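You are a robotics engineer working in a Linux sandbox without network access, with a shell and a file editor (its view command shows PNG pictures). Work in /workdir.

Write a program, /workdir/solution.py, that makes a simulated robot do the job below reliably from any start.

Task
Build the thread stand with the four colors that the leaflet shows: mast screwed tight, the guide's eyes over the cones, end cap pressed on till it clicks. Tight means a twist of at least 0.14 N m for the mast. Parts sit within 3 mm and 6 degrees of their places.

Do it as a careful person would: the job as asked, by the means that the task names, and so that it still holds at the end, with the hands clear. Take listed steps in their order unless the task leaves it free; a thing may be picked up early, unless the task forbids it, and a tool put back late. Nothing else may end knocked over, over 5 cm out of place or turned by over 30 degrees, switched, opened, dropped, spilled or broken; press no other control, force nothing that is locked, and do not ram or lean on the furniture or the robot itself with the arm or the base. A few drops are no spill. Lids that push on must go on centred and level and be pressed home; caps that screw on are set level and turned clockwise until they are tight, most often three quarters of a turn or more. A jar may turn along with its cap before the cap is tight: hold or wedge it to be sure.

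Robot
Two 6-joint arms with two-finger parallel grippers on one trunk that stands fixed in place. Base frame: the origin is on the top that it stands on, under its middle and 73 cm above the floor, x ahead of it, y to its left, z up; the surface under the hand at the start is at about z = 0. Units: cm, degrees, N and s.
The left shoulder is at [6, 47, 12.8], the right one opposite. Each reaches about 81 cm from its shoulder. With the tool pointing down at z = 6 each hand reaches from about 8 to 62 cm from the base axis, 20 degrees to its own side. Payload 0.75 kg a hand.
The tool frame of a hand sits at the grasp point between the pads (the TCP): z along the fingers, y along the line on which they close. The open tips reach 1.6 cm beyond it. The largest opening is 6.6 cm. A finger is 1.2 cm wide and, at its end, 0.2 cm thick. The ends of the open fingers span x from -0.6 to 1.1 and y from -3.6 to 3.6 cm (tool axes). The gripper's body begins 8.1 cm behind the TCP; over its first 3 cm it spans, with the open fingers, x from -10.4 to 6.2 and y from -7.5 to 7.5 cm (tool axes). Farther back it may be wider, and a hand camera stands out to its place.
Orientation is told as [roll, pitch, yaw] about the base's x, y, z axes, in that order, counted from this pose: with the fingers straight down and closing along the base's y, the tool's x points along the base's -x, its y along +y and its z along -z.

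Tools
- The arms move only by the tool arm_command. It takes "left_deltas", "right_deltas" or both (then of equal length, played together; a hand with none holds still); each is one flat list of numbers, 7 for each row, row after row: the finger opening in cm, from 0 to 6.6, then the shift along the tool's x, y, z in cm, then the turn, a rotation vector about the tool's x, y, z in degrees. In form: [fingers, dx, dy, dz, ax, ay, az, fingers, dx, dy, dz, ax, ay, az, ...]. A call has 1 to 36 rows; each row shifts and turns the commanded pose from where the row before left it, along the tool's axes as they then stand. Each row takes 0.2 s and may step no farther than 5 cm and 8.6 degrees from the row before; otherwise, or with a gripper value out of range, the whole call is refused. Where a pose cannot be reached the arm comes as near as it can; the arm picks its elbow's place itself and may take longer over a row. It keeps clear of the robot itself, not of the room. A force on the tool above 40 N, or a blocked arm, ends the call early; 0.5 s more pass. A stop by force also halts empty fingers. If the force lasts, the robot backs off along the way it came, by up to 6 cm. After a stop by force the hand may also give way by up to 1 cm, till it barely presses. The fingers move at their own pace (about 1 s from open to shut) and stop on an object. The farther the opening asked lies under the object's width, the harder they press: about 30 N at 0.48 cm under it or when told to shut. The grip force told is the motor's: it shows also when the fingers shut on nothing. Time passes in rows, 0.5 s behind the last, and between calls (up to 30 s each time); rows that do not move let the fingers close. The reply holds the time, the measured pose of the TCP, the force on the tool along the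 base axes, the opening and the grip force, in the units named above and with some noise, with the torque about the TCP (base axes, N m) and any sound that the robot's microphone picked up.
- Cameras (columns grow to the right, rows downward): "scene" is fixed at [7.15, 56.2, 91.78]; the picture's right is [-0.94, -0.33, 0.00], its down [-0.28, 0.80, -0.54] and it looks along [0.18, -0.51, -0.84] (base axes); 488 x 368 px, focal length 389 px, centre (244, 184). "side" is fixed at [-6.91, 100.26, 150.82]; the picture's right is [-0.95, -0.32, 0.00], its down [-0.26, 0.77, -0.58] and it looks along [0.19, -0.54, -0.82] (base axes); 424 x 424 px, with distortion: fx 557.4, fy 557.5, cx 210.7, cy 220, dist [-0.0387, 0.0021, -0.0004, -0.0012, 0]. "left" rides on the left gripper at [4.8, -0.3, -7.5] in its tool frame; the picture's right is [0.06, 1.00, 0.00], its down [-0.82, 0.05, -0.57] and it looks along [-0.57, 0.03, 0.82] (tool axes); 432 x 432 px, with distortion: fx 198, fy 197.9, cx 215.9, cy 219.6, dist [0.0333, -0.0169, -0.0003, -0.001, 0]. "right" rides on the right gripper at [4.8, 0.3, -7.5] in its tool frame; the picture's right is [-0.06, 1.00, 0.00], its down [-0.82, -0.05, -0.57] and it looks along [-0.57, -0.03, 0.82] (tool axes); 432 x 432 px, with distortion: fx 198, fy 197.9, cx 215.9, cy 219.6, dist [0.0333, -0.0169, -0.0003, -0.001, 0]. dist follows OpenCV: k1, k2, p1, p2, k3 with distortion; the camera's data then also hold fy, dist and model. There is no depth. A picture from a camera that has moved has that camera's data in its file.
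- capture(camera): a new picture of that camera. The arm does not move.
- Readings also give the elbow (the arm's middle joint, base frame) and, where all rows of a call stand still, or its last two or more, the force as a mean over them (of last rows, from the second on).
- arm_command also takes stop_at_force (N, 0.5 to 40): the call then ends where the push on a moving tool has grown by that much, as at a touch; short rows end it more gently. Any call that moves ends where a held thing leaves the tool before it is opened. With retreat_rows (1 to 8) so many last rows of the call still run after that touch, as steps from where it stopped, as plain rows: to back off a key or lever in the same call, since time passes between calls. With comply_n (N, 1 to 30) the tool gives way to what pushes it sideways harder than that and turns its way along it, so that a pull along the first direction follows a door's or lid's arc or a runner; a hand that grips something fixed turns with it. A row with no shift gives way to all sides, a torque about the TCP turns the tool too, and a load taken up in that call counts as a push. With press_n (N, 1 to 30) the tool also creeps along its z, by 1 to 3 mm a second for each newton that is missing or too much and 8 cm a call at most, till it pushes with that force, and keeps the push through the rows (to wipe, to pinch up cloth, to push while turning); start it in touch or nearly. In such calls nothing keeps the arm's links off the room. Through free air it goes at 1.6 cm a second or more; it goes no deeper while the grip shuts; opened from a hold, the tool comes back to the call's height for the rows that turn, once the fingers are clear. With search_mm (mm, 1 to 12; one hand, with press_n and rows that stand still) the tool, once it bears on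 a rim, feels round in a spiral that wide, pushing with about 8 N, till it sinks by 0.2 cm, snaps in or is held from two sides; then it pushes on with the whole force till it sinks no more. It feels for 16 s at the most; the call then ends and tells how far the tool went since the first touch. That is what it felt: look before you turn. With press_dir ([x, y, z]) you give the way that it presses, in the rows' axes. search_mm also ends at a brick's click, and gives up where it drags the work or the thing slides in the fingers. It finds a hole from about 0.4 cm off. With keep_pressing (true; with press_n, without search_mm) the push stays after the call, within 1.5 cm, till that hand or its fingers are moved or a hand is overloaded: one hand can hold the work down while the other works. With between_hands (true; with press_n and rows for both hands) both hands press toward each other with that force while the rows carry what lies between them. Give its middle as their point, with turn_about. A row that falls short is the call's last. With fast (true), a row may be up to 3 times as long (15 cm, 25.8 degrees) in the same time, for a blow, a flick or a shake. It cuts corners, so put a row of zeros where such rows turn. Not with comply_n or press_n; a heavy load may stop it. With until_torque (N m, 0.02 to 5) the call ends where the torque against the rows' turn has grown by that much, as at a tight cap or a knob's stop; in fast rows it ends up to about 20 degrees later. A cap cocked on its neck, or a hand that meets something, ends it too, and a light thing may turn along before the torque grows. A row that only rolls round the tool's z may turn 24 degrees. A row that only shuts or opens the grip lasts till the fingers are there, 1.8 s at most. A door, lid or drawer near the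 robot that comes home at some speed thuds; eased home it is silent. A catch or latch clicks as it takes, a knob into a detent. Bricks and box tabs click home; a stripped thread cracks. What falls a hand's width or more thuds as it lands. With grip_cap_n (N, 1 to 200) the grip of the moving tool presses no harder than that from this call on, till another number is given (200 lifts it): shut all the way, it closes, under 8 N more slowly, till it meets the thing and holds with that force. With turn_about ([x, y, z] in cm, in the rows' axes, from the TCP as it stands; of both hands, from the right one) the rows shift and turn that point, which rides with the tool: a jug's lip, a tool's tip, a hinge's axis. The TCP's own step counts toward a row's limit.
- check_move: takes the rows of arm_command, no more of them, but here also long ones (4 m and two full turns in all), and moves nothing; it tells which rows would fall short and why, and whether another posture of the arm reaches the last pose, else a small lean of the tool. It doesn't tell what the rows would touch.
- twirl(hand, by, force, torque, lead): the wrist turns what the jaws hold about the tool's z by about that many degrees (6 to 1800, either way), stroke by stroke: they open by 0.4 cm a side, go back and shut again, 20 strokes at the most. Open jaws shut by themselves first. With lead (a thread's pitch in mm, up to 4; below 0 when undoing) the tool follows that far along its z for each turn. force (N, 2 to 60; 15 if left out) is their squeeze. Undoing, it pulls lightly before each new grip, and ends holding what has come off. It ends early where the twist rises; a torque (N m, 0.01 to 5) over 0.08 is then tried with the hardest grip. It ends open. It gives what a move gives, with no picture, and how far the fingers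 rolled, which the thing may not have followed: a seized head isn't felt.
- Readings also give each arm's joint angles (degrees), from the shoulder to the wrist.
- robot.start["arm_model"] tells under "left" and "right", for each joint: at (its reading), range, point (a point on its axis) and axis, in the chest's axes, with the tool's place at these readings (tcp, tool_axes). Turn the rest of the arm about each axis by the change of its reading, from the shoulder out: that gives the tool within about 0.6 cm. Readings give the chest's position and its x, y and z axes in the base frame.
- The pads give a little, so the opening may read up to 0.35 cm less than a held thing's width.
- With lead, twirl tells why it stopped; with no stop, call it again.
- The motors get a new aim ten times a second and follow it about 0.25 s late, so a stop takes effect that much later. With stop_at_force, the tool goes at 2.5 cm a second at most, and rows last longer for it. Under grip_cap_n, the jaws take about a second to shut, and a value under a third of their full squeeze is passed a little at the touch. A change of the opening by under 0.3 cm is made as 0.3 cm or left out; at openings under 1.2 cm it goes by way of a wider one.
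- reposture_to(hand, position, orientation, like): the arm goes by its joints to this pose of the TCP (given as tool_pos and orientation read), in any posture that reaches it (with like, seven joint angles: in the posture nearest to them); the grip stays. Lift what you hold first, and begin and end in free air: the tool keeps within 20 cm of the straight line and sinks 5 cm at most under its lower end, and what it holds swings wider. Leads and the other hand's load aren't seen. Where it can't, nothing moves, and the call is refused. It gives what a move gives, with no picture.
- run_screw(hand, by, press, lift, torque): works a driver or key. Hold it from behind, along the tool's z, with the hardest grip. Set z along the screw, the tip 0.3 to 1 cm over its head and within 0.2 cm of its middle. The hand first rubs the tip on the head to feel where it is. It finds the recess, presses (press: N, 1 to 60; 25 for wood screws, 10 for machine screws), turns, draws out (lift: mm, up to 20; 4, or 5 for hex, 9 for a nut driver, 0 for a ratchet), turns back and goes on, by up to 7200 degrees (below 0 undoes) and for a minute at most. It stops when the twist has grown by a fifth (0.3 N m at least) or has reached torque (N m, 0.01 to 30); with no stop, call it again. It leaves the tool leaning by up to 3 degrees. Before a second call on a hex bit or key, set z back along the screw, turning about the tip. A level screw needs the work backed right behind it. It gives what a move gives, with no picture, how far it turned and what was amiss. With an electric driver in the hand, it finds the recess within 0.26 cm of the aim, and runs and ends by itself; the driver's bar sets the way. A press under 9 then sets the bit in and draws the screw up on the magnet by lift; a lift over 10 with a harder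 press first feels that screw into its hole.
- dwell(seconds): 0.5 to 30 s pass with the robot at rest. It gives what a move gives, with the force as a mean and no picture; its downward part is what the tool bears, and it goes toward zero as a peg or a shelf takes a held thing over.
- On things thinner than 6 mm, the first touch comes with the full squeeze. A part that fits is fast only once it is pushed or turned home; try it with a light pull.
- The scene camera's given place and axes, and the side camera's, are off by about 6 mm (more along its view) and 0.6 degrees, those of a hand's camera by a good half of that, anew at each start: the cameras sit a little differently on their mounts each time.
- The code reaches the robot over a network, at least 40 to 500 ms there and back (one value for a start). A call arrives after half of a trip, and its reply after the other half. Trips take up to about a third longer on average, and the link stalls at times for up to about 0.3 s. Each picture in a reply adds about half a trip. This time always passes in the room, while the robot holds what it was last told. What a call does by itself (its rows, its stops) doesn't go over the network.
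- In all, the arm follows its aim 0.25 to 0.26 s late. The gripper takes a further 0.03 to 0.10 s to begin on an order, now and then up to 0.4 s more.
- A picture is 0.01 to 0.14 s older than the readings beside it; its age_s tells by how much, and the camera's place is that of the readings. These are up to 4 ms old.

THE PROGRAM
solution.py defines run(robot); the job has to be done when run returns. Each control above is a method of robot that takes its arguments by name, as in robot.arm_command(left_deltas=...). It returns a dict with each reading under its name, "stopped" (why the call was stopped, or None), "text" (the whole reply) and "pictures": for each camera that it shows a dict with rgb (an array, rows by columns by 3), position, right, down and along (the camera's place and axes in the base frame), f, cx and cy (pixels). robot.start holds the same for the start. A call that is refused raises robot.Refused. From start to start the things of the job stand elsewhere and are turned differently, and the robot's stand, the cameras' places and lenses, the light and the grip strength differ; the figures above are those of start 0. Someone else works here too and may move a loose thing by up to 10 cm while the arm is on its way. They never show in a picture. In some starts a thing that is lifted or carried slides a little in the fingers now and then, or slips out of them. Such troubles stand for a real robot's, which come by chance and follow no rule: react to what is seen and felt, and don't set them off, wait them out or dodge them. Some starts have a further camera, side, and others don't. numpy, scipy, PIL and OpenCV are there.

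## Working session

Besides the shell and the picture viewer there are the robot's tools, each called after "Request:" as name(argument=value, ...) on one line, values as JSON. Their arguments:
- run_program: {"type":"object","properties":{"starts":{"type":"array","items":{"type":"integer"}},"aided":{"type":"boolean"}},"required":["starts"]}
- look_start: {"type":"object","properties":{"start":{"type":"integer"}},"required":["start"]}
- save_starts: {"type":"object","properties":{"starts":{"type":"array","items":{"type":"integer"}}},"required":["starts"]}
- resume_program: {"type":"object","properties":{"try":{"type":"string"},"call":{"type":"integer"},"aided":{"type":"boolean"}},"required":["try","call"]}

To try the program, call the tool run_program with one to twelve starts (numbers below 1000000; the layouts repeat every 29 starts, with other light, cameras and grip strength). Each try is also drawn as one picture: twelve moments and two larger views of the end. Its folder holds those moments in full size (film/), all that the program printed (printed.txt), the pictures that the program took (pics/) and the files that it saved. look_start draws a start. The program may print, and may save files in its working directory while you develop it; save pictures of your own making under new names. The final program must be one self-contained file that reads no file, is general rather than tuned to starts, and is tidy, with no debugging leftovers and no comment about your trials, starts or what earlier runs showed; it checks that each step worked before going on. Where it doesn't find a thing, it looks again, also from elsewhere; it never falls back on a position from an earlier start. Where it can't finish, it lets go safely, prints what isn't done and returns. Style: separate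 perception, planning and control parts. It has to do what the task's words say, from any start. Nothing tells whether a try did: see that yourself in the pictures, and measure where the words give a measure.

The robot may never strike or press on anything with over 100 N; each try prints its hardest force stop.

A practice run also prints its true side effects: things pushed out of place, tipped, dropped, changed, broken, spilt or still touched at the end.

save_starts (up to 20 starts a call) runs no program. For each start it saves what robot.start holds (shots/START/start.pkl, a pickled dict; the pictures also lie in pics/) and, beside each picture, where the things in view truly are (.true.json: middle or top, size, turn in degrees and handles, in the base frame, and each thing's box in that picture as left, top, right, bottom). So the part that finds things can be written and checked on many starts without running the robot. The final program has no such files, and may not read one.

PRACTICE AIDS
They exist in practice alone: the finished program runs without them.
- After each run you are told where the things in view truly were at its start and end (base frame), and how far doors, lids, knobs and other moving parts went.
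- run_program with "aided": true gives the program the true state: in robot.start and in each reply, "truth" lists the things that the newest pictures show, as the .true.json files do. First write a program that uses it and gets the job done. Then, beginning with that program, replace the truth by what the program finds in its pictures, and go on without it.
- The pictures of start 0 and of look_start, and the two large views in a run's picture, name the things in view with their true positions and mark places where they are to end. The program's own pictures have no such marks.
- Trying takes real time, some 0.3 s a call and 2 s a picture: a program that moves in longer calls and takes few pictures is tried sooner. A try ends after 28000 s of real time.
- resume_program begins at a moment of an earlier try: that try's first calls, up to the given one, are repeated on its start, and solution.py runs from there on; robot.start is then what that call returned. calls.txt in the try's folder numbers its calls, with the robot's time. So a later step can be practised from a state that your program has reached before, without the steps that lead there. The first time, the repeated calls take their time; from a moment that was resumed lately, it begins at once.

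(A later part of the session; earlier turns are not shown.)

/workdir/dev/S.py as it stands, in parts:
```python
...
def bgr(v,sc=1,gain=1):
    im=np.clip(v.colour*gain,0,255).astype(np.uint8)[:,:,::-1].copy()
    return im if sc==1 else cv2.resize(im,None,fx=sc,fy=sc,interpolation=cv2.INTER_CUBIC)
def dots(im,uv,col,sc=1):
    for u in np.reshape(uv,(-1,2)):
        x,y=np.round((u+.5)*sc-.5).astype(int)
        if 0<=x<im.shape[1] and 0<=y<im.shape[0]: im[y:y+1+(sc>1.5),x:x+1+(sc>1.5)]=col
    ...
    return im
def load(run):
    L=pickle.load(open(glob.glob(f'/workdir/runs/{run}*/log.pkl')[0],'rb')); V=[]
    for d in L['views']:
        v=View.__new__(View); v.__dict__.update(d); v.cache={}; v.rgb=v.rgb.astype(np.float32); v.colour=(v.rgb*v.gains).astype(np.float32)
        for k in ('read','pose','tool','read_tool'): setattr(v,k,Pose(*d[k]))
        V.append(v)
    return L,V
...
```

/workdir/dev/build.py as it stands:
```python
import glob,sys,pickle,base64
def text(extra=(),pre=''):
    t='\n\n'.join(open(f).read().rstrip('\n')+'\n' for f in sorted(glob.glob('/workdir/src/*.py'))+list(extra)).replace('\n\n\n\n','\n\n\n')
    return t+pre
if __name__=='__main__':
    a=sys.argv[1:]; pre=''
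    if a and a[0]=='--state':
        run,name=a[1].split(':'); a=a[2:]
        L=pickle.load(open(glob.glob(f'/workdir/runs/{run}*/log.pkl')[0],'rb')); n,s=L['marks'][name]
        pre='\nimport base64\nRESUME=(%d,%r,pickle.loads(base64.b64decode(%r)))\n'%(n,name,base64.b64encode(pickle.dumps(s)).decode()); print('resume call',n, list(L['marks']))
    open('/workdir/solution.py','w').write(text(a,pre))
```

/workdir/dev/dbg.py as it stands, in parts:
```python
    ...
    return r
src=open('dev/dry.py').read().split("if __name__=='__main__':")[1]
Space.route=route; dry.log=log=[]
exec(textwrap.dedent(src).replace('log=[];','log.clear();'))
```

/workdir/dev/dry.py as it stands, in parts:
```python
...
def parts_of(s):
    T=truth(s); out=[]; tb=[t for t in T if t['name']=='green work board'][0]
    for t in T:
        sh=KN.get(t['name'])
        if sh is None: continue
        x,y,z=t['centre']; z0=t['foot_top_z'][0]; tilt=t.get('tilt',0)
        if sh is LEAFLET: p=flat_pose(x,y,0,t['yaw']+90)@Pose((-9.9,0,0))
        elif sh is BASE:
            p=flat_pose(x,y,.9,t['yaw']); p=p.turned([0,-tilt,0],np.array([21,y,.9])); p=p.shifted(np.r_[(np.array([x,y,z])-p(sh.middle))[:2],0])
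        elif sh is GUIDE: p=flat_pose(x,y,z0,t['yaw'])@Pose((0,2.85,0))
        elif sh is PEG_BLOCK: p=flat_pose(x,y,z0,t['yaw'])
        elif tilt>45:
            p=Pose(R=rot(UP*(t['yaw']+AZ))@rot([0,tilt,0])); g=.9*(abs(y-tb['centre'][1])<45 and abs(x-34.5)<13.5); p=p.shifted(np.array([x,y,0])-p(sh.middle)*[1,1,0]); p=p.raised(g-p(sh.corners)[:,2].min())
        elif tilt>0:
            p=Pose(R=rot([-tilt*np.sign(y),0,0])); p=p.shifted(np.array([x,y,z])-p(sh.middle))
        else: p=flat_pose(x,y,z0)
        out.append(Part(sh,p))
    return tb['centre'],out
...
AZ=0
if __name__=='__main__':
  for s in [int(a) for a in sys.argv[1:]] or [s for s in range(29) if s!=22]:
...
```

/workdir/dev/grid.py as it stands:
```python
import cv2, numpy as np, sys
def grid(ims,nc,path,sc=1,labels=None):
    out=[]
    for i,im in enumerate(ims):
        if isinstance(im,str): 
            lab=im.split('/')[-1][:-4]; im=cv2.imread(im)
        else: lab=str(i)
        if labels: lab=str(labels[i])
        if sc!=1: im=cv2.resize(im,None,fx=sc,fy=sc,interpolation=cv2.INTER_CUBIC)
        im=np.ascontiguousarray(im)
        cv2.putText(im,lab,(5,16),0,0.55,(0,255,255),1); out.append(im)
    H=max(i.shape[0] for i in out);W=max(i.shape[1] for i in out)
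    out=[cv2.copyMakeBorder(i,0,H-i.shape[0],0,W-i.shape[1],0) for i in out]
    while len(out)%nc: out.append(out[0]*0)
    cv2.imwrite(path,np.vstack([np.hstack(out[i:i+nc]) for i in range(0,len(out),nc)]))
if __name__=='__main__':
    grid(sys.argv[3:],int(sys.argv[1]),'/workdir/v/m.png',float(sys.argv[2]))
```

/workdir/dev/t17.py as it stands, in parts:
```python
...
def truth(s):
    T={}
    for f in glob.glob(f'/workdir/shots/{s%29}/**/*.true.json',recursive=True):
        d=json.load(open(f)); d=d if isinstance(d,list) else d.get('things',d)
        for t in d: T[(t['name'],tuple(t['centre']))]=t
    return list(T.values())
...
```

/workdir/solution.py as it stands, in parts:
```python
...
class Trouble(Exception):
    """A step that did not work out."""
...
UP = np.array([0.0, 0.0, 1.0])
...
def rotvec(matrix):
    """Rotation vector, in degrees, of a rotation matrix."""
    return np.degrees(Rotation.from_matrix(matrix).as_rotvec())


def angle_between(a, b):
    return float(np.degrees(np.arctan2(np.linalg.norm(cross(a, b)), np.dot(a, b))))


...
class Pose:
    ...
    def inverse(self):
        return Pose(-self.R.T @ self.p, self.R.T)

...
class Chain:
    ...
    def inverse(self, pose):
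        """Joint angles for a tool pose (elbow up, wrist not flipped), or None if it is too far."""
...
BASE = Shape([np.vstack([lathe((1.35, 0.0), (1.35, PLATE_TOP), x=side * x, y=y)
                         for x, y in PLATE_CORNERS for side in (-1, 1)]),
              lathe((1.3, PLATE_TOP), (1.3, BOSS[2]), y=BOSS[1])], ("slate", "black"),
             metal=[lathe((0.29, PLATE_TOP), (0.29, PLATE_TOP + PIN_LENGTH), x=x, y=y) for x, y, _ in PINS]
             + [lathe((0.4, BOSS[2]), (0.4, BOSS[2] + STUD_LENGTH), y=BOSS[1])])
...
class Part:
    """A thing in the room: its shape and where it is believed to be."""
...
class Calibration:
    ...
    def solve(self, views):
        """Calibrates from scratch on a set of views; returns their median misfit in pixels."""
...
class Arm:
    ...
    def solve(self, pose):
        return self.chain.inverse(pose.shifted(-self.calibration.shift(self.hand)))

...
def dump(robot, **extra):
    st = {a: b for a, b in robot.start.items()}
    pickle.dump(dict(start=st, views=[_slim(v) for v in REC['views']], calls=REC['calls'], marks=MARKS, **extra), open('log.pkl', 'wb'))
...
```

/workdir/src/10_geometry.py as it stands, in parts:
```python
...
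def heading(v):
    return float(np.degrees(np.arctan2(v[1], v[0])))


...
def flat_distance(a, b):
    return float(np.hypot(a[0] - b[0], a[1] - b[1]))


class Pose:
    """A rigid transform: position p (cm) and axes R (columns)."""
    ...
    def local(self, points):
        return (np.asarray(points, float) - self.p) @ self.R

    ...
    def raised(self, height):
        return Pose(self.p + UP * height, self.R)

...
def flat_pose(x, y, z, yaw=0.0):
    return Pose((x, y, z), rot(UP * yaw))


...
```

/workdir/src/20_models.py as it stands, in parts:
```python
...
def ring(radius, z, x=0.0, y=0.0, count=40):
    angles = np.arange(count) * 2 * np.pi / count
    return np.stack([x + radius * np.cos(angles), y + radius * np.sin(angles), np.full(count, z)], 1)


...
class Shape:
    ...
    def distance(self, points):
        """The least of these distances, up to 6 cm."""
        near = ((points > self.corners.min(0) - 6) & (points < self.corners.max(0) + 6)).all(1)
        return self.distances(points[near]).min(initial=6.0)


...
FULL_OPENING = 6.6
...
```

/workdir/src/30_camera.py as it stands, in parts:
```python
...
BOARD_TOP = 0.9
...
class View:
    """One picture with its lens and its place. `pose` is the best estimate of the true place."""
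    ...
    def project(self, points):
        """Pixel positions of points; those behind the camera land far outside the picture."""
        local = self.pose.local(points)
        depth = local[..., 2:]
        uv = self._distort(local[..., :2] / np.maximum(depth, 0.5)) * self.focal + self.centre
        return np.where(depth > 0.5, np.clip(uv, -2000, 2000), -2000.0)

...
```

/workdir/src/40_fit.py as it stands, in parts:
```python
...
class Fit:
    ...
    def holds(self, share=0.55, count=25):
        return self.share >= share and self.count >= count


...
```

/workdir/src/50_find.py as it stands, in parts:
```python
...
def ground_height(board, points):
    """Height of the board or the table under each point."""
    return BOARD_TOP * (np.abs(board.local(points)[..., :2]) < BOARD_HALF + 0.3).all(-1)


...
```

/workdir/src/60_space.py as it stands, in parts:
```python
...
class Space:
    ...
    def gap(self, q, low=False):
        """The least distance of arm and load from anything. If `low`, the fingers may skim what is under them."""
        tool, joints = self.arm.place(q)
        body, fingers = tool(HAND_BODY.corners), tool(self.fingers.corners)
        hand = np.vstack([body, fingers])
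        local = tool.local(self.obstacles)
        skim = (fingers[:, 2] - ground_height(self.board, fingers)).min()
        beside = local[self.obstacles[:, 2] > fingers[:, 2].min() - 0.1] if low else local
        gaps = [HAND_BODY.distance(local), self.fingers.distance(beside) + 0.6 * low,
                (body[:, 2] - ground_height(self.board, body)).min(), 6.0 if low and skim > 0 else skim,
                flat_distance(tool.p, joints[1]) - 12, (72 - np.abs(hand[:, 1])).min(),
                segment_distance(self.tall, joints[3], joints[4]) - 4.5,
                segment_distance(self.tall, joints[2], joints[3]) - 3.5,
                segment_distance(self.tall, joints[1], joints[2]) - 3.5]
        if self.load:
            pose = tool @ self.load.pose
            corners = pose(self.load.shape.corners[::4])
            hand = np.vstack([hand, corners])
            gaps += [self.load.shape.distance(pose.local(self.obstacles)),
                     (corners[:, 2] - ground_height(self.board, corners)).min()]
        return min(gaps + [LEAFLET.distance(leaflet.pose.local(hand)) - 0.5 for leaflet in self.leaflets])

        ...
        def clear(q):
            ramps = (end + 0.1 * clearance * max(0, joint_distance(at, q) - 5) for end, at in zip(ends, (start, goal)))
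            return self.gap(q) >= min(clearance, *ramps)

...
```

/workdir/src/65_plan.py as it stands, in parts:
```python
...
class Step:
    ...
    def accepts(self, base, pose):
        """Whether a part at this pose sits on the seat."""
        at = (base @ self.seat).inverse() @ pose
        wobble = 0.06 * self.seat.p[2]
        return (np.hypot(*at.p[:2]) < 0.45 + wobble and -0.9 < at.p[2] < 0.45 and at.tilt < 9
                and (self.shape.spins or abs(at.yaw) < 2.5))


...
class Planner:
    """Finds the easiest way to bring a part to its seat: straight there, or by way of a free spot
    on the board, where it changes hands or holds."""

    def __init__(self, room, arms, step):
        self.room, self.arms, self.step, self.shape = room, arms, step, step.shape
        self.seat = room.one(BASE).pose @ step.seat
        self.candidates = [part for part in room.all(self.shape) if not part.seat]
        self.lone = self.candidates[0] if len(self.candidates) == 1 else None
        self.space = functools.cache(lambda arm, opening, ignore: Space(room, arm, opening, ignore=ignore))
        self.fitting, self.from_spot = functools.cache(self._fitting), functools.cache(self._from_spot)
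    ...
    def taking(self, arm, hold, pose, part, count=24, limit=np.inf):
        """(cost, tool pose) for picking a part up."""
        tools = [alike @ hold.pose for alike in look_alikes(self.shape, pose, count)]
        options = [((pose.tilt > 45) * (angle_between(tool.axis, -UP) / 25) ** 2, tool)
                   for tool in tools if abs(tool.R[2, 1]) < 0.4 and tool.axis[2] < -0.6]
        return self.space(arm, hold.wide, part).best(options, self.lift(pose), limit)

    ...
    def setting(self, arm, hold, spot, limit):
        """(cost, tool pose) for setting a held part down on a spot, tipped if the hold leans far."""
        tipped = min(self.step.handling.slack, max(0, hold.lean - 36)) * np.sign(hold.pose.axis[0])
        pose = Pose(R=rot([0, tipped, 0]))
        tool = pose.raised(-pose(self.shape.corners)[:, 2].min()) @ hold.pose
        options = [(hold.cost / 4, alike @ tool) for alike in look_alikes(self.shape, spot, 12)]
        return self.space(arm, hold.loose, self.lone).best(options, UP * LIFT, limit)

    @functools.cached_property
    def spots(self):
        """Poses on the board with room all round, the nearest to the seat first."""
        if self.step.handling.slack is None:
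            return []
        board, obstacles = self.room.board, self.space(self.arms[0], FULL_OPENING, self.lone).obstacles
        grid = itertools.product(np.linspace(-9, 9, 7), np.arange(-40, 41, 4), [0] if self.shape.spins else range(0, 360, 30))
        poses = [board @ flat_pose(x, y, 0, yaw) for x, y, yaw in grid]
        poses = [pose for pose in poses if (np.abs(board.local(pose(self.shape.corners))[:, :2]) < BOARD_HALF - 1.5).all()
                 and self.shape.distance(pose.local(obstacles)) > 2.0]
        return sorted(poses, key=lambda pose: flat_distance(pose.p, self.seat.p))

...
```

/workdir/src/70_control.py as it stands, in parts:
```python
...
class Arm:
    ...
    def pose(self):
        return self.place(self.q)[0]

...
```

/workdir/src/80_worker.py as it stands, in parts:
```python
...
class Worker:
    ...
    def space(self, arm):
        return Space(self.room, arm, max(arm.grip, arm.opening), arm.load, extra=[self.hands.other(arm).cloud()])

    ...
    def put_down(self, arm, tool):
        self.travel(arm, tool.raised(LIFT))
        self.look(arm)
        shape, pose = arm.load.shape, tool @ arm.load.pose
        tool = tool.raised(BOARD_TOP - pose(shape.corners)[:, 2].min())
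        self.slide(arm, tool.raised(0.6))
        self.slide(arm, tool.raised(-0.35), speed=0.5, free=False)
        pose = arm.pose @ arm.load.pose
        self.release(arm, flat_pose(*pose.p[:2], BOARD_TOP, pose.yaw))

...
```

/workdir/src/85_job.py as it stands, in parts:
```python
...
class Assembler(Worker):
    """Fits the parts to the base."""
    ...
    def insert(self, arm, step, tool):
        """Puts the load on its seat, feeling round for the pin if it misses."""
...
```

```bash
cd /workdir && python3 - <<'E'
import sys; sys.path.insert(0,'dev')
from t17 import *
for s in (61,64,71,74,77,65):
    for n,p,R in pickle.load(open(f'v/parts_{s}.pkl','rb')):
        P=Pose(p,R)
        if P.tilt>10: print(s,n,p,'tilt %.0f az %.0f'%(P.tilt,heading(P.axis)),[(t['centre'],t['yaw'],t['tilt']) for t in truth(s) if t['name']==n and t['tilt']])
for s in (13,14):
    print(s,[(t['name'][:6],t['centre'],t['yaw'],t['tilt']) for t in truth(s) if 'cone' in t['name'] and 'holder' not in t['name'] or 'board' in t['name'] or 'guide' in t['name']])
E
```

```text
61 black thread cone [ 32.26 -50.57   2.89] tilt 96 az -83 [([33.5, -55.9, 2.2], -172.0, 96)]
64 black thread cone [ 32.01 -46.61   2.87] tilt 96 az -80 [([33.9, -51.6, 2.2], -151.0, 96)]
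71 blue thread cone [ 32.54 -45.31   2.87] tilt 96 az -81 [([33.2, -50.8, 2.2], -153.0, 96)]
74 end cap [43.05 47.65  1.15] tilt 90 az 94 [([43.1, 48.7, 1.1], -168.0, 86)]
77 end cap [40.58 47.55  0.63] tilt 27 az 82 [([40.3, 48.3, 1.4], 100.0, 30)]
65 cone holder [36.01 47.18  0.75] tilt 16 az 90 [([35.3, 48.0, 2.7], -73.0, 15)]
13 [('cone s', [25.6, 3.4, 4.8], 89.0, 0), ('blue t', [33.2, -50.8, 2.2], -153.0, 96), ('white ', [26.0, -19.5, 6.1], -90.0, 0), ('black ', [45.6, -25.0, 6.1], 73.0, 0), ('beige ', [35.0, -19.5, 6.1], -90.0, 0), ('thread', [43.2, 2.0, 1.6], -90.0, 0), ('green ', [34.5, 2.0, 0.5], -90.0, 0), ('red th', [26.0, -28.5, 6.1], -90.0, 0)]
14 [('cone s', [24.9, 0.9, 4.8], 100.0, 0), ('blue t', [35.4, -31.2, 6.1], 56.0, 0), ('white ', [44.8, -25.1, 6.1], 111.0, 0), ('black ', [32.9, -51.3, 2.2], -7.0, 96), ('beige ', [35.0, -19.5, 6.1], -90.0, 0), ('thread', [39.5, -0.3, 1.6], 92.0, 0), ('red th', [26.0, -28.5, 6.1], -90.0, 0), ('green ', [34.5, 2.0, 0.5], -90.0, 0)]
```

```bash
cd /workdir && sed -i "s/rot(UP\*(t\['yaw'\]+AZ))/rot(UP*(AZ+(94 if sh is CAP else -81)))/" dev/dry.py && python3 dev/dry.py 3 14 16 && cat > dev/dbg2.py <<'E'
import dry; from dry import *
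import textwrap
_g=Planner.grasp
def grasp(self):
    try: return _g(self)
    except Trouble:
        print('seat',self.seat.p,'part',[p.pose.p for p in self.candidates],'spots',len(self.spots))
        for a in self.arms:
            print(a.hand,'fit',[(round(h.lean),round(self.fitting(a,h)[0],1)) for h in self.step.handling.holds])
            print(a.hand,'take',[(round(h.lean),round(self.taking(a,h,p.pose,p)[0],1)) for h in self.step.handling.holds for p in self.candidates])
        raise
Planner.grasp=grasp; dry.log=log=[]
exec(textwrap.dedent(open('dev/dry.py').read().split("if __name__=='__main__':")[1]).replace('log=[];','log.clear();'))
E
python3 dev/dbg2.py 13 | sed 's/np.float64//g'
```

```text
3 9s/123s |L0|L0|L0|L20|cR20|cR0|c TROUBLE there is no black cone that can be brought to its seat
14 8s/124s |L20|L0|L0|L0|cR0|cR0|c TROUBLE there is no black cone that can be brought to its seat
16 18s/308s |L0|L0|L0|L20|cR29|cR10|cR0|cR0|M L14 screw L11/140|G L0>(40,26)L29 (c6 e42)|C  i3L55>(40,17) i3L20
seat [27.94 -7.89  2.95] part [array([ 32.34, -45.4 ,   2.89])] spots 38
left fit [(0, inf), (10, inf), (20, (1.8)), (30, (4.0)), (40, (7.2)), (48, (11.7)), (52, (15.1)), (44, (11.3)), (44, (10.7)), (52, (15.3))]
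left take [(0, inf), (10, inf), (20, inf), (30, inf), (40, inf), (48, inf), (52, inf), (44, inf), (44, inf), (52, inf)]
right fit [(0, (0.0)), (10, (0.4)), (20, (1.8)), (30, (4.4)), (40, (8.9)), (48, (12.3)), (52, (16.0)), (44, (10.6)), (44, (11.6)), (52, (15.5))]
right take [(0, inf), (10, inf), (20, inf), (30, inf), (40, inf), (48, inf), (52, inf), (44, inf), (44, inf), (52, inf)]
13 7s/84s |L10|L0|L0|L20|c TROUBLE there is no blue cone that can be brought to its seat
```

```bash
cd /workdir && python3 - <<'E'
import sys; sys.path.insert(0,'dev')
from S import *
ims=[]
for s in (3,13,14,16):
    st=pickle.load(open(f'shots/{s}/start.pkl','rb'))
    v=View(st['pictures']['scene'],'scene',None,None,None); v.colour=v.rgb; im=bgr(v,1,1.5)
    for y,col in ((-60,(0,255,0)),(-70,(0,255,255)),(-80,(0,0,255))): dots(im,v.project(np.linspace((-10,y,0),(70,y,0),60)),col)
    for y,col in ((-70,(255,255,0)),(-80,(255,0,255)),(-90,(255,0,0))): dots(im,v.project(np.linspace((-60,y,-73),(-20,y,-73),30)),col)
    ims.append(im)
cv2.imwrite('v/m.png',np.vstack([np.hstack(ims[:2]),np.hstack(ims[2:])]))
E
```

```text
(no output)
```

View /workdir/v/m.png

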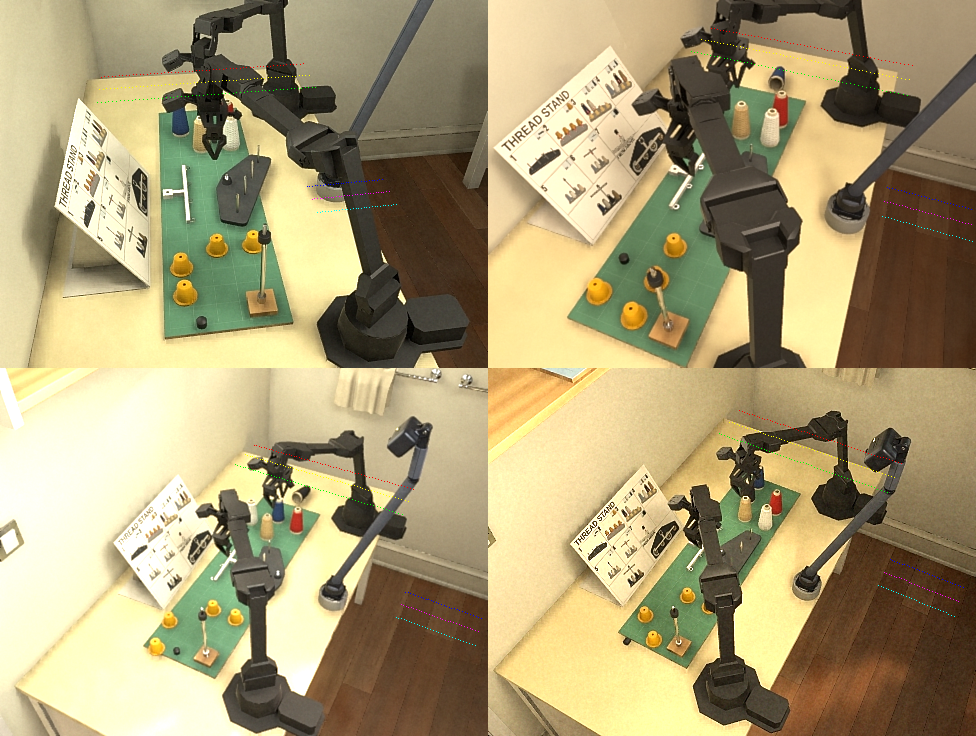

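```bash
cd /workdir && sed -i "s/(72 - np.abs(hand\[:, 1\])).min(),/([68, 88] - np.abs(hand[:, :2])).min(),/" src/60_space.py && python3 dev/dbg2.py 13 3 14 6 | sed 's/np.float64//g'
```

```text
seat [28.33 14.6   2.95] part [array([ 35. , -19.5,   0.9])] spots 56
left fit [(0, (0.0)), (10, (0.4)), (20, (1.8)), (30, (4.0)), (40, (8.7)), (48, (12.8)), (52, (15.1)), (44, (11.3)), (44, (12.0)), (52, (16.0))]
left take [(0, inf), (10, inf), (20, inf), (30, inf), (40, inf), (48, inf), (52, inf), (44, inf), (44, inf), (52, inf)]
right fit [(0, inf), (10, inf), (20, inf), (30, inf), (40, inf), (48, inf), (52, inf), (44, inf), (44, inf), (52, inf)]
right take [(0, (0.0)), (10, (0.0)), (20, (0.0)), (30, (0.8)), (40, (1.9)), (48, (2.1)), (52, (0.7)), (44, (0.2)), (44, (2.1)), (52, (2.2))]
13 18s/165s |L10|L0|L0|L20|cR52>(30,-33)R0|cR0|cR20|c TROUBLE there is no beige cone that can be brought to its seat
3 18s/341s |L0|L0|L0|L20|cR20|cR0|cR52>(33,-34)R0|cR0|M L22 screw R0/330|G R0>(40,-28)R20h (c6 e29)|C  i3L29
14 20s/341s |L20|L0|L0|L0|cR0|cR0|cR52>(36,-34)R10|cR29 (c7 e48)|M L8 screw L0/330|G R0>(40,-26)R20|C  i3L10
6 16s/331s |L0|L0|L0|L0|cR29|cR10|cR52>(33,-30)R0|cR0|M L8 screw R0/330|G L10|C  i3L10
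```

```bash
cd /workdir && python3 - <<'E'
p='dev/dbg2.py'; s=open(p).read()
s=s.replace("        raise\n","""        for sp in self.spots:
            if abs(sp.p[1])<16: print(sp.p,round(self.from_spot(sp),1),[round(self.setting(self.arms[1],h,sp,99)[0],1) for h in self.step.handling.holds[:5]])
        raise
""")
open(p,'w').write(s)
E
python3 dev/dbg2.py 13 | sed 's/np.float64//g' | tail -n +6
```

```text
13 15s/165s |L10|L0|L0|L20|cR52>(30,-33)R0|cR0|cR20|c TROUBLE there is no beige cone that can be brought to its seat
```

```bash
cd /workdir && python3 - <<'E'
p='src/65_plan.py'; s=open(p).read()
a=s.index('        """Poses on the board with room'); b=s.index("    @functools.cached_property\n    def finishes")
s=s[:a]+'''        """Poses on the board, or on the table before it, with room all round; the nearest to the seat first."""
        if self.step.handling.slack is None:
            return []
        board, obstacles = self.room.board, self.space(self.arms[0], FULL_OPENING, self.lone).obstacles
        found, yaws = [], [0] if self.shape.spins else range(0, 360, 30)
        for x, y, yaw in itertools.product((-21, -18, -9, -6, -3, 0, 3, 6, 9), range(-36, 37, 4), yaws):
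            pose = board @ flat_pose(x, y, 0, yaw)
            outline = pose(self.shape.corners[::3] * [1, 1, 0])[:, None] + ring(1.5, 0.0, count=4)
            ground = ground_height(board, outline)
            pose.p[2] = ground.max()
            if np.ptp(ground) == 0 and outline[..., 0].min() > 9 and self.shape.distance(pose.local(obstacles)) > 2.0:
                found.append(pose)
        return sorted(found, key=lambda pose: flat_distance(pose.p, self.seat.p))

'''+s[b:]
s=s.replace('''or by way of a free spot
    on the board, where it changes hands or holds."""''','''or by way of a free spot,
    where it changes hands or holds."""''')
open(p,'w').write(s)
p='src/80_worker.py'; s=open(p).read()
s=s.replace('''        shape, pose = arm.load.shape, tool @ arm.load.pose
        tool = tool.raised(BOARD_TOP - pose(shape.corners)[:, 2].min())''','''        ground = ground_height(self.room.board, tool.p)
        tool = tool.raised(ground - (tool @ arm.load.pose)(arm.load.shape.corners)[:, 2].min())''')
s=s.replace("flat_pose(*pose.p[:2], BOARD_TOP, pose.yaw)","flat_pose(*pose.p[:2], ground, pose.yaw)")
open(p,'w').write(s)
E
(python3 dev/dry.py 0 11 13 5 8 > v/a.txt 2>&1 &  python3 dev/dry.py 19 23 24 26 4 > v/b.txt 2>&1; wait); cat v/a.txt v/b.txt
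```

```text
0 18s/327s |L10|L0|L0|L10|cR0|cR0|cR10|cR0>(13,-10)L10|M L0 !4 screw L0/330|G L10|C  i3L0
11 17s/338s |L20|L0|L0|L10|cR0|cR0|cR10|cR0>(13,5)L0|M L0 screw L0/330|G L0>(34,31)L10|C  i3L10
13 20s/353s |L10|L0|L0|L20|cR52>(13,-10)R0|cR0|cR20|cR0>(13,5)L0|M L0 screw L0/330|G L10>(34,31)L10|C  i3L10
5 17s/335s |L20|L0|L10|L10|cR0|cR0|cR20|cR0>(13,5)L0|M L0 screw L0/330|G L10>(34,31)L20|C  i3L10
8 14s/322s |L0|L0|L0|L10|cR0>(13,6)L0|cR20|cR10|cR0|M L8 screw L0/330|G L0 !4|C  i3L10
19 16s/318s |L10|L0|L0|L0|cR0|cR0|cR10|cR10>(13,9)L0|M L0 screw L0/330|G L10|C  i3L10
23 16s/334s |L0|L0|L0|L10|cR10|cL20|cR0>(13,3)L0|cL29|M L0 screw L0/330|G L0|C  i3L0
24 15s/303s |L0|L0|L0|L20|cR29|cR10|cR0|cR0|M L14 screw L11/140|G R10>(37,-17)R40 (c13 e30) tilt18|C  i3L20
26 17s/342s |L0|L0|L0|L10|cR0|cR10|cR0>(13,2)L0|cR0>(13,2)L0|M L0 !4 screw L0/330|G L0|C  i3L0
4 16s/313s |L0|L0|L10|L20|cR20|cR10|cR0|cR0|M L8 screw L0/330|G L10>(40,14)L29 (c8 e30)|C  i3L20
```

```bash
cd /workdir && ls runs/021_start58/pics | head -4; df -h . | tail -1; cp dev/rec.py dev/rec_old.py; cat > dev/rec.py <<'E'
import pickle, time, traceback, json
np.set_printoptions(suppress=True, linewidth=200)
REC = {'views': [], 'calls': [], 'marks': {}, 'fits': []}
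RESUME = None
NOTE = open('note.txt', 'a')
def note(*a): print(*[np.round(x, 2) if isinstance(x, (np.ndarray, float, np.floating)) else x for x in a], file=NOTE, flush=True)
def pp(p): return 'p%s t%.1f/%.0f y%.1f' % (np.round(p.p, 2), p.tilt, heading(p.axis), p.yaw)
def pr(p): return None if p is None else (p.p, p.R)
SHAPES = {s.name: s for s in INVENTORY}
def pstate(parts): return [(p.shape.name, pr(p.pose), pr(p.seat)) for p in parts]
def unstate(l):
    out = []
    for n, p, s in l: out.append(Part(SHAPES[n], Pose(*p))); out[-1].seat = s and Pose(*s)
    return out
def _slim(v):
    d = dict(v.__dict__); d.pop('cache'); d['gains'] = d.pop('colour')[200:230, 200:230].sum((0, 1)) / np.maximum(v.rgb[200:230, 200:230].sum((0, 1)), 1e-6); d['rgb'] = cv2.imencode('.png', v.rgb.astype(np.uint8))[1]
    for k in ('read', 'pose', 'tool', 'read_tool'): d[k] = pr(d[k])
    d['carried'] = pstate(v.carried); return d
def wrap_method(owner, name, before=None, after=None):
    inner = getattr(owner, name)
    def outer(*a, **k):
        state = before(*a, **k) if before else None
        r = inner(*a, **k)
        if after: after(state, r, *a, **k)
        return r
    setattr(owner, name, outer)
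def _pic(_, v, self, arm): v.index = len(REC['views']); v.call = self.robot.n; REC['views'].append(v)
wrap_method(Hands, 'picture', after=_pic)
def _look(_, v, self, arm): v.parts = pstate(self.room.parts); v.board = pr(self.room.board)
wrap_method(Worker, 'look', after=_look)
LAST = []
_fit_pose = fit_pose
def fit_pose(*a, **k):
    f = _fit_pose(*a, **k); LAST.append(f); return f
def _refit0(self, part, views): LAST.clear(); return part.pose
def _refit1(old, r, self, part, views):
    note(' refit', part.shape.name, 'v%d' % views[0].index, len(views), pp(part.pose), 'moved', part.pose.p - old.p, ' '.join('%.2f/%d' % (f.share, f.count) for f in LAST), '' if r else 'FAILED')
    REC['fits'].append((part.shape.name, [v.index for v in views], pr(old), pr(part.pose)))
wrap_method(Room, 'refit', _refit0, _refit1)
_fit_load = fit_load
def fit_load(view, load):
    old = load.pose; LAST.clear(); f = _fit_load(view, load); turn = rotvec(load.pose.R @ old.R.T); g = old.local([0, 0, 0])
    note(' load', 'v%d' % view.index, 'slid', load.pose(g), 'turned', turn, '%.2f/%d' % (f.share, f.count), 'WIDE' if len(LAST) > 5 else ''); return f
wrap_method(Worker, 'pick', lambda self, part, arm, hold, tool, lift: note('PICK', part.shape.name, arm.hand, 'lean %.0f' % hold.lean, pp(part.pose), 'q', arm.solve(tool).round(0)))
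wrap_method(Worker, 'put_down', lambda self, arm, tool: note('PUTDOWN', arm.hand, pp(tool)))
wrap_method(Worker, 'inspect', after=lambda _, r, self, part: note('INSPECTED', pp(part.pose)))
wrap_method(Worker, 'survey', lambda self, turn: note('SURVEY', turn))
wrap_method(Worker, 'settle', lambda self, *a: self.hands.robot.n, lambda n, r, self, arm, pose, point, tol: note(' settled', self.hands.robot.n - n, arm.pose(point) - pose(point)))
wrap_method(Worker, 'travel', after=lambda _, r, self, arm, pose: note(' travelled', arm.hand, arm.pose.p - pose.p))
wrap_method(Room, 'take_stock', after=lambda _, r, self, *a: note('STOCK', len(self.parts), 'board', self.calibration.x[-3:], *['\n   %s %s' % (p.shape.name, pp(p.pose)) for p in self.parts]))
wrap_method(Calibration, 'solve', after=lambda _, r, *a: note('CALIB', r))
wrap_method(Assembler, 'insert', lambda self, arm, step, tool: (mark(self, 'insert%d' % REC['step']), note('INSERT', arm.hand, 'q', arm.solve(tool).round(0))))
wrap_method(Assembler, 'thread', after=lambda _, r, self, arm, seat, entry: note('THREAD', r, 'foot', arm.pose(arm.load.pose.p) - seat.p, 'entry', entry))
wrap_method(Assembler, 'press', after=lambda _, r, self, arm, down: note('PRESS', r, arm.force))
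wrap_method(Assembler, 'screw', lambda self: (mark(self, 'screw'), note('SCREW')))
wrap_method(Assembler, 'tighten', after=lambda _, r, self, arm, path: note('TIGHTEN', r, arm.hand, arm.torque, 'lean', angle_between(arm.pose.axis, -UP)))
def _seated(_, r, self, step):
    if r: note('SEATED', step.shape.name, *[pp(step.seat.inverse() @ p.seat) for p in self.room.all(step.shape) if p.seat and step.accepts(self.room.one(BASE).pose, p.pose)])
wrap_method(Assembler, 'seated', after=_seated)
def _trouble(self, text): Exception.__init__(self, text); note('TROUBLE', text, [f.name for f in traceback.extract_stack()[-6:-1]])
Trouble.__init__ = _trouble
def _persist(self, step, troubles): REC['step'] = step.index; mark(self, 'step%d' % step.index); note('STEP', step.index, step.shape.name)
wrap_method(Assembler, 'persist', _persist)
_steps = assembly_steps
def assembly_steps(colours):
    steps = _steps(colours)
    for i, s in enumerate(steps): s.index = i
    return steps[RESUME[2]['step'] if RESUME else 0:]
def mark(c, name):
    cal = c.hands.calibration
    REC['marks'].setdefault(name, pickle.loads(pickle.dumps((c.hands.robot.n, dict(step=REC['step'], cal=(cal.x, cal.mean, cal.info), parts=pstate(c.room.parts), gains=c.hands.gains,
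        arms=[(a.way, a.aim, a.play, a.grip, a.width, a.load and pstate([a.load])) for a in c.arms])))))
_read = Assembler.read_leaflet
def read_leaflet(c):
    if not RESUME: return _read(c)
    s = RESUME[2]; cal = c.hands.calibration; cal.x, cal.mean, cal.info = s['cal']; c.hands.gains = s['gains']; c.room.parts = unstate(s['parts']); c.hands.robot.n = RESUME[0]
    c.hands.note(c.hands.robot.dwell(seconds=.5))
    for a, (a.way, a.aim, a.play, a.grip, a.width, l) in zip(c.arms, s['arms']): a.load = l and unstate(l)[0]
    return ['blue', 'white', 'black', 'beige']
Assembler.read_leaflet = read_leaflet
class Logged:
    def __init__(s, robot): s.r = robot; s.start = robot.start; s.Refused = robot.Refused; s.n = 0
    def __getattr__(s, name):
        def call(**k):
            try: r = getattr(s.r, name)(**k)
            except s.Refused as e: note('REFUSED', e); raise
            s.n += 1
            if name != 'capture':
                hs = [h for h in ('left', 'right') if h + '_deltas' in k]
                note('  #%d %.1fs' % (s.n, r['clock']), {a: b for a, b in k.items() if not a.endswith('_deltas')} or '', *[
                    '%s n%d %s %s F%s T%s g%.2f/%.0f' % (h[0], len(k.get(h + '_deltas', ())) // 7, r[h + '_tool_pos'], r[h + '_orientation'], r[h + '_contact_force'], r[h + '_torque'], r[h + '_opening'], r[h + '_gripper_force']) for h in hs], r['stopped'] or '')
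                extra = [l for l in r['text'].split('\n') if not l.startswith(('left', 'right', 'clock', 'chest', 'stops so far'))]
                if extra: note('TEXT', ' | '.join(extra)[:300])
                REC['calls'].append((s.n, k, {a: b for a, b in r.items() if a != 'pictures'}))
            elif r.get('truth'):
                REC['calls'].append((s.n, k, {'truth': r['truth']}))
            return r
        return call
_run = run
def run(robot):
    robot = Logged(robot)
    try: _run(robot)
    except Exception: print(traceback.format_exc()[-600:]); note('CRASH', traceback.format_exc())
    note('CALLS', robot.n)
    pickle.dump(dict(REC, start={k: v for k, v in robot.start.items() if k != 'pictures'}, views=[_slim(v) for v in REC['views']]), open('log.pkl', 'wb'))
E
python3 - <<'E'
p='/workdir/dev/S.py'; s=open(p).read()
s=s.replace("v.cache={}; v.rgb=v.rgb.astype(np.float32)","v.cache={}; v.carried=unstate(d.get('carried',[])); v.parts=unstate(d.get('parts',[])); v.rgb=(v.rgb if v.rgb.ndim==3 else cv2.imdecode(v.rgb,1)).astype(np.float32)")
s=s.replace("def load(run):","""SHAPES={s.name:s for s in INVENTORY}
def unstate(l):
    out=[]
    for n,p,s in l: out.append(Part(SHAPES[n],Pose(*p))); out[-1].seat=s and Pose(*s)
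    return out
def pp(p): return 'p%s t%.1f/%.0f y%.1f' % (np.round(p.p, 2), p.tilt, heading(p.axis), p.yaw)
def load(run):""")
open(p,'w').write(s)
E
python3 dev/build.py dev/rec.py && python3 -m pyflakes solution.py 2>&1 | head; python3 -c "import ast;ast.parse(open('/workdir/solution.py').read())"; rm -f note.txt
```

```text
000_left.json
000_left.png
000_right.json
000_right.png
/dev/vda        252G  2.4G   79G   3% /
python3.13: No module named pyflakes
```

Request:
run_program(starts=[9,12,0,61])

```text
start 9: the simulator could not run this start; take another

start 12: the simulator could not run this start; take another

start 0: the simulator could not run this start; take another

start 61: the simulator could not run this start; take another
```

```bash
cd /workdir && ls -la runs | tail -6; for d in runs/022*; do echo $d; ls -la $d; cat $d/printed.txt 2>/dev/null | tail -5; done; cd /tmp && python3 -c "
import importlib.util,time
t=time.time(); s=importlib.util.spec_from_file_location('s','/workdir/solution.py'); m=importlib.util.module_from_spec(s); s.loader.exec_module(m); print('loads',time.time()-t)"
```

```text
drwxr-xr-x  4 agent agent 4096 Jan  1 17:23 021_start85
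drwxr-xr-x  4 agent agent 4096 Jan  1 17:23 021_start86
drwxr-xr-x  4 agent agent 4096 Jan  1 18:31 022_start0
drwxr-xr-x  4 agent agent 4096 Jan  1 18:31 022_start12
drwxr-xr-x  4 agent agent 4096 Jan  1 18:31 022_start61
drwxr-xr-x  4 agent agent 4096 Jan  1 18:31 022_start9
runs/022_start0
total 168
drwxr-xr-x  4 agent agent   4096 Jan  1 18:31 .
drwxr-xr-x 37 agent agent   4096 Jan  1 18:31 ..
drwxr-xr-x  2 agent agent  12288 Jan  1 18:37 .link
-rw-r--r--  1 agent agent  25302 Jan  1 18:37 note.txt
drwxr-xr-x  2 agent agent   4096 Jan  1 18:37 pics
-rw-r--r--  1 agent agent     45 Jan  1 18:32 printed.txt
-rw-r--r--  1 agent agent 110273 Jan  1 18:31 solution.py
The leaflet shows: blue, white, black, beige
runs/022_start12
total 164
drwxr-xr-x  4 agent agent   4096 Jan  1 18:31 .
drwxr-xr-x 37 agent agent   4096 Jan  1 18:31 ..
drwxr-xr-x  2 agent agent  12288 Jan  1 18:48 .link
-rw-r--r--  1 agent agent  22533 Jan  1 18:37 note.txt
drwxr-xr-x  2 agent agent   4096 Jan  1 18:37 pics
-rw-r--r--  1 agent agent     96 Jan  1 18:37 printed.txt
-rw-r--r--  1 agent agent 110273 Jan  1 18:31 solution.py
The leaflet shows: blue, white, black, beige
black cone: the black cone is not where it was put
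runs/022_start61
total 168
drwxr-xr-x  4 agent agent   4096 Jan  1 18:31 .
drwxr-xr-x 37 agent agent   4096 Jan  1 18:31 ..
drwxr-xr-x  2 agent agent  12288 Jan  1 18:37 .link
-rw-r--r--  1 agent agent  27092 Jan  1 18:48 note.txt
drwxr-xr-x  2 agent agent   4096 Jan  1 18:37 pics
-rw-r--r--  1 agent agent     45 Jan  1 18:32 printed.txt
-rw-r--r--  1 agent agent 110273 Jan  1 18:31 solution.py
The leaflet shows: blue, white, black, beige
runs/022_start9
total 168
drwxr-xr-x  4 agent agent   4096 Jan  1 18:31 .
drwxr-xr-x 37 agent agent   4096 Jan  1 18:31 ..
drwxr-xr-x  2 agent agent  12288 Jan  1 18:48 .link
-rw-r--r--  1 agent agent  25820 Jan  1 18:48 note.txt
drwxr-xr-x  2 agent agent   4096 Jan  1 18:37 pics
-rw-r--r--  1 agent agent     45 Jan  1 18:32 printed.txt
-rw-r--r--  1 agent agent 110273 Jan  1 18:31 solution.py
The leaflet shows: blue, white, black, beige
loads 1.2062501907348633
```

```bash
cd /workdir && for d in runs/022*; do echo "== $d"; ls -la --time-style=full-iso $d/.link | tail -3 | cut -c30-; ls -t --full-time $d/pics | head -2 | cut -c30-; tail -4 $d/note.txt | cut -c1-200; done; free -m; nproc; ps aux | grep -c python
```

```text
== runs/022_start0
6 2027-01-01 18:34:32.680474778 +0000 call99
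5 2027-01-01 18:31:28.064078352 +0000 pid
0 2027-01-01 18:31:28.450354087 +0000 up

73 1970-01-01 00:00:00.000000000 +0000 000_left.json
  #197 296.0s  r n18 [25.22, -35.72, 33.54] [1.7, -3.4, 21.8] F[4.4, 3.3, 3.5] T[0.13, -0.09, 0.04] g5.74/0 
 travelled right [-0.3  -0.25  0.49]
  #198 299.6s  l n14 [34.66, 1.93, 14.24] [-3.8, -0.5, -50.6] F[-6.3, 8.5, -2.7] T[0.09, -0.01, 0.02] g6.19/0 
 travelled left [ 0.33 -0.12 -0.78]
== runs/022_start12
2 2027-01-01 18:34:53.876978915 +0000 call99
5 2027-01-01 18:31:27.200009534 +0000 pid
0 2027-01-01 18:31:27.562354054 +0000 up

74 1970-01-01 00:00:00.000000000 +0000 000_left.json
 travelled left [ 0.57 -0.27 -0.5 ]
  #175 313.9s  r n8 [27.26, -17.38, 31.58] [0.8, 1.6, 31.3] F[-5.0, -5.6, -5.2] T[0.02, 0.06, 0.06] g6.59/0 
 travelled right [ 0.43 -0.16 -0.39]
  #176 315.0s  l n1 [27.09, 17.15, 32.06] [0.9, -0.2, -36.3] F[4.2, -6.2, 5.0] T[-0.11, -0.19, 0.03] g6.59/0 r n1 [26.8, -17.19, 31.92] [1.2, 1.7, 31.3] F[1.1, 0.1, -3.7] T[0.07, -0.16, -0.01] g6.59/0
== runs/022_start61
9 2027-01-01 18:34:11.479178952 +0000 call99
5 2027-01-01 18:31:27.024438184 +0000 pid
0 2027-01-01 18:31:27.426354049 +0000 up

72 1970-01-01 00:00:00.000000000 +0000 000_left.json
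 settled 1 [-0.   -0.04  0.01]
  #214 289.3s  r n2 [34.72, -34.87, 8.74] [0.2, -1.2, 21.2] F[1.4, 1.4, 7.8] T[-0.2, 0.14, 0.01] g4.16/33 
  #215 291.3s  r n6 [34.76, -34.82, 12.65] [0.7, -1.2, 21.5] F[0.2, 0.9, -5.9] T[0.05, -0.22, -0.01] g4.16/33 
 load v52 slid [ 0.06 -0.15 -0.13] turned [-0.69 -0.47 -0.37] 0.85/115 
== runs/022_start9
5 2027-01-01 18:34:36.183517119 +0000 call99
5 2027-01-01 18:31:28.196271674 +0000 pid
0 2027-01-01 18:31:28.634354093 +0000 up

72 1970-01-01 00:00:00.000000000 +0000 000_left.json
 refit base v52 1 p[30.28  6.59  0.91] t0.0/-104 y-90.5 moved [0.01 0.03 0.  ] 0.88/49 
  #204 314.9s  r n4 [27.12, -4.65, 17.86] [7.1, 1.7, 57.4] F[0.7, 1.9, 2.8] T[-0.17, 0.13, 0.03] g4.24/32 
  #205 316.1s  r n2 [26.93, -4.56, 17.5] [7.3, 1.7, 57.4] F[0.3, 1.3, 2.3] T[-0.14, 0.06, 0.0] g4.24/33 
 settled 1 [-0.04 -0.02  0.09]
               total        used        free      shared  buff/cache   available
Mem:            3984         346        3573          13         284        3637
Swap:              0           0           0
2
2
```

```bash
cd /workdir && grep -v "^  #" runs/022_start9/note.txt | cut -c1-150 | sed -n 1,75p
```

```text
CALIB 0.99
STOCK 15 board [34.94  6.56 -0.64] 
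   leaflet p[50.6  21.99  0.01] t0.0/64 y1.2 
   base p[30.28  6.6   0.89] t0.0/-98 y-90.6 
   peg block p[27.92 46.4   0.87] t0.0/91 y-0.6 
   mast p[27.94 46.37  2.46] t0.2/104 y-0.6 
   red cone p[ 26.15 -23.87   0.89] t0.0/-22 y-0.0 
   beige cone p[ 35.23 -14.95   0.9 ] t0.0/-50 y-0.0 
   blue cone p[ 33.45 -25.47   0.88] t0.0/-13 y-0.0 
   black cone p[ 44.44 -26.19   0.89] t0.0/-143 y-0.0 
   white cone p[ 47.56 -17.8    0.88] t0.2/13 y0.2 
   cone holder p[26.71 28.61  0.91] t0.0/-141 y-0.0 
   cone holder p[26.81 37.43  0.92] t0.0/-130 y0.0 
   cone holder p[36.   26.51  0.91] t0.0/6 y-0.0 
   cone holder p[43.96 50.8   1.06] t0.4/125 y-0.5 
   thread guide p[46.45  6.46  0.97] t0.9/-152 y-90.5 
   end cap p[40.87 42.57  0.9 ] t0.0/-150 y0.0
STEP 0 cone holder
PICK cone holder left lean 0 p[43.96 50.8   1.06] t0.4/125 y-0.5 q [ -6.  14. 110.   0.  56.  -2.]
 travelled right [-0.17 -0.29  0.32]
 travelled left [-0.04 -0.06 -0.01]
 refit cone holder v18 1 p[43.98 50.82  0.94] t0.1/-139 y-0.5 moved [ 0.02  0.02 -0.12] 1.00/108 
 settled 1 [-0.02 -0.03 -0.  ]
 load v19 slid [0.05 0.12 0.11] turned [ 0.57 -0.77 -0.04] 0.91/107 
INSERT left q [ 54.  10. 112.  -1.  58.   1.]
 travelled left [ 0.13 -0.    0.11]
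 load v20 slid [ 0.1  -0.09  0.01] turned [-0.35  0.09 -0.  ] 0.91/106 
 refit base v20 1 p[30.24  6.59  0.89] t0.0/-97 y-90.8 moved [-0.04 -0.01 -0.  ] 0.98/89 
 settled 5 [ 0.05 -0.   -0.22]
THREAD True foot [ 0.02 -0.06 -0.02] entry 6.2
 refit cone holder v21 1 p[27.92 17.83  2.52] t0.3/-34 y-58.4 moved [ 0.09 -0.05  0.02] 0.86/92 
 refit base v21 1 p[30.24  6.59  0.89] t0.0/-96 y-90.7 moved [-0.  0. -0.] 0.99/145 
SEATED cone holder p[0.04 0.1  0.02] t0.3/62 y32.3
STEP 1 cone holder
PICK cone holder left lean 0 p[36.   26.51  0.91] t0.0/6 y-0.0 q [ 34.  12. 114.   0.  54.  -5.]
 travelled left [ 0.07 -0.04 -0.01]
 refit cone holder v22 1 p[36.   26.53  0.92] t0.0/-20 y-0.0 moved [-0.01  0.02  0.01] 1.00/109 
 settled 1 [0.04 0.   0.03]
 load v23 slid [0.13 0.06 0.04] turned [-0.23 -1.14  0.04] 0.93/111 
INSERT left q [59. 21. 96.  1. 64. -7.]
 travelled left [-0.02 -0.02  0.02]
 load v24 slid [-0.   -0.03  0.04] turned [ 0.02  0.09 -0.06] 0.91/110 
 refit base v24 1 p[30.25  6.55  0.9 ] t0.0/-98 y-90.7 moved [ 0.01 -0.05  0.01] 0.95/112 
 settled 3 [-0.02  0.02 -0.09]
THREAD True foot [ 0.05  0.04 -0.03] entry 6.2
 refit cone holder v25 1 p[27.79 10.46  2.55] t0.3/-38 y-25.8 moved [0.05 0.13 0.05] 0.89/97 
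 refit base v25 1 p[30.25  6.61  0.89] t0.0/-99 y-90.6 moved [ 0.    0.06 -0.  ] 0.98/121 
SEATED cone holder p[-0.07  0.05  0.05] t0.2/61 y64.8
STEP 2 cone holder
PICK cone holder left lean 0 p[26.71 28.61  0.91] t0.0/-141 y-0.0 q [ 41.  -2. 133.   0.  49.   6.]
 travelled left [0.13 0.08 0.27]
 refit cone holder v26 1 p[26.72 28.65  0.91] t0.0/-89 y0.0 moved [0.01 0.04 0.  ] 1.00/108 
 settled 3 [ 0.    0.02 -0.04]
 load v27 slid [ 0.12  0.04 -0.02] turned [-0.25 -0.85  0.06] 0.90/107 
INSERT left q [64. 33. 76.  0. 73. -6.]
 travelled left [-0.36  0.03 -0.36]
 load v28 slid [ 0.04 -0.03  0.04] turned [-0.05 -0.03 -0.06] 0.92/109 
 refit base v28 1 p[30.25  6.63  0.9 ] t0.0/-101 y-90.5 moved [-0.    0.02  0.01] 0.99/81 
 settled 5 [-0.03  0.11 -0.07]
THREAD True foot [ 0.05 -0.06  0.01] entry 6.2
 refit cone holder v29 1 p[27.7   2.8   2.51] t0.1/-124 y-34.3 moved [ 0.04 -0.1   0.01] 0.85/93 
 refit base v29 1 p[30.24  6.6   0.89] t0.0/-99 y-90.5 moved [-0.01 -0.03 -0.01] 0.98/90 
SEATED cone holder p[0.07 0.05 0.03] t0.1/-43 y56.2
STEP 3 cone holder
PICK cone holder left lean 10 p[26.81 37.43  0.92] t0.0/-130 y0.0 q [ 32. -13. 145. -13.  45.  77.]
 travelled left [-0.09 -0.1   0.19]
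 refit cone holder v30 1 p[26.84 37.46  0.91] t0.0/-127 y-0.0 moved [ 0.03  0.03 -0.01] 0.95/105 
 settled 1 [-0.02 -0.03 -0.03]
 load v31 slid [0.04 0.1  0.07] turned [-0.26 -0.69 -0.17] 0.91/114 
INSERT left q [68. 39. 65. -2. 67. 15.]
 travelled left [-0.04  0.16 -0.93]
 load v32 slid [ 0.13  0.   -0.04] turned [-0.2  -0.29 -0.2 ] 0.92/114 
 refit base v32 1 p[30.26  6.6   0.89] t0.0/-100 y-90.6 moved [ 0.03 -0.    0.  ] 1.00/27 
 settled 3 [-0.02  0.02 -0.18]
THREAD True foot [-0.05  0.01  0.07] entry 6.2
```

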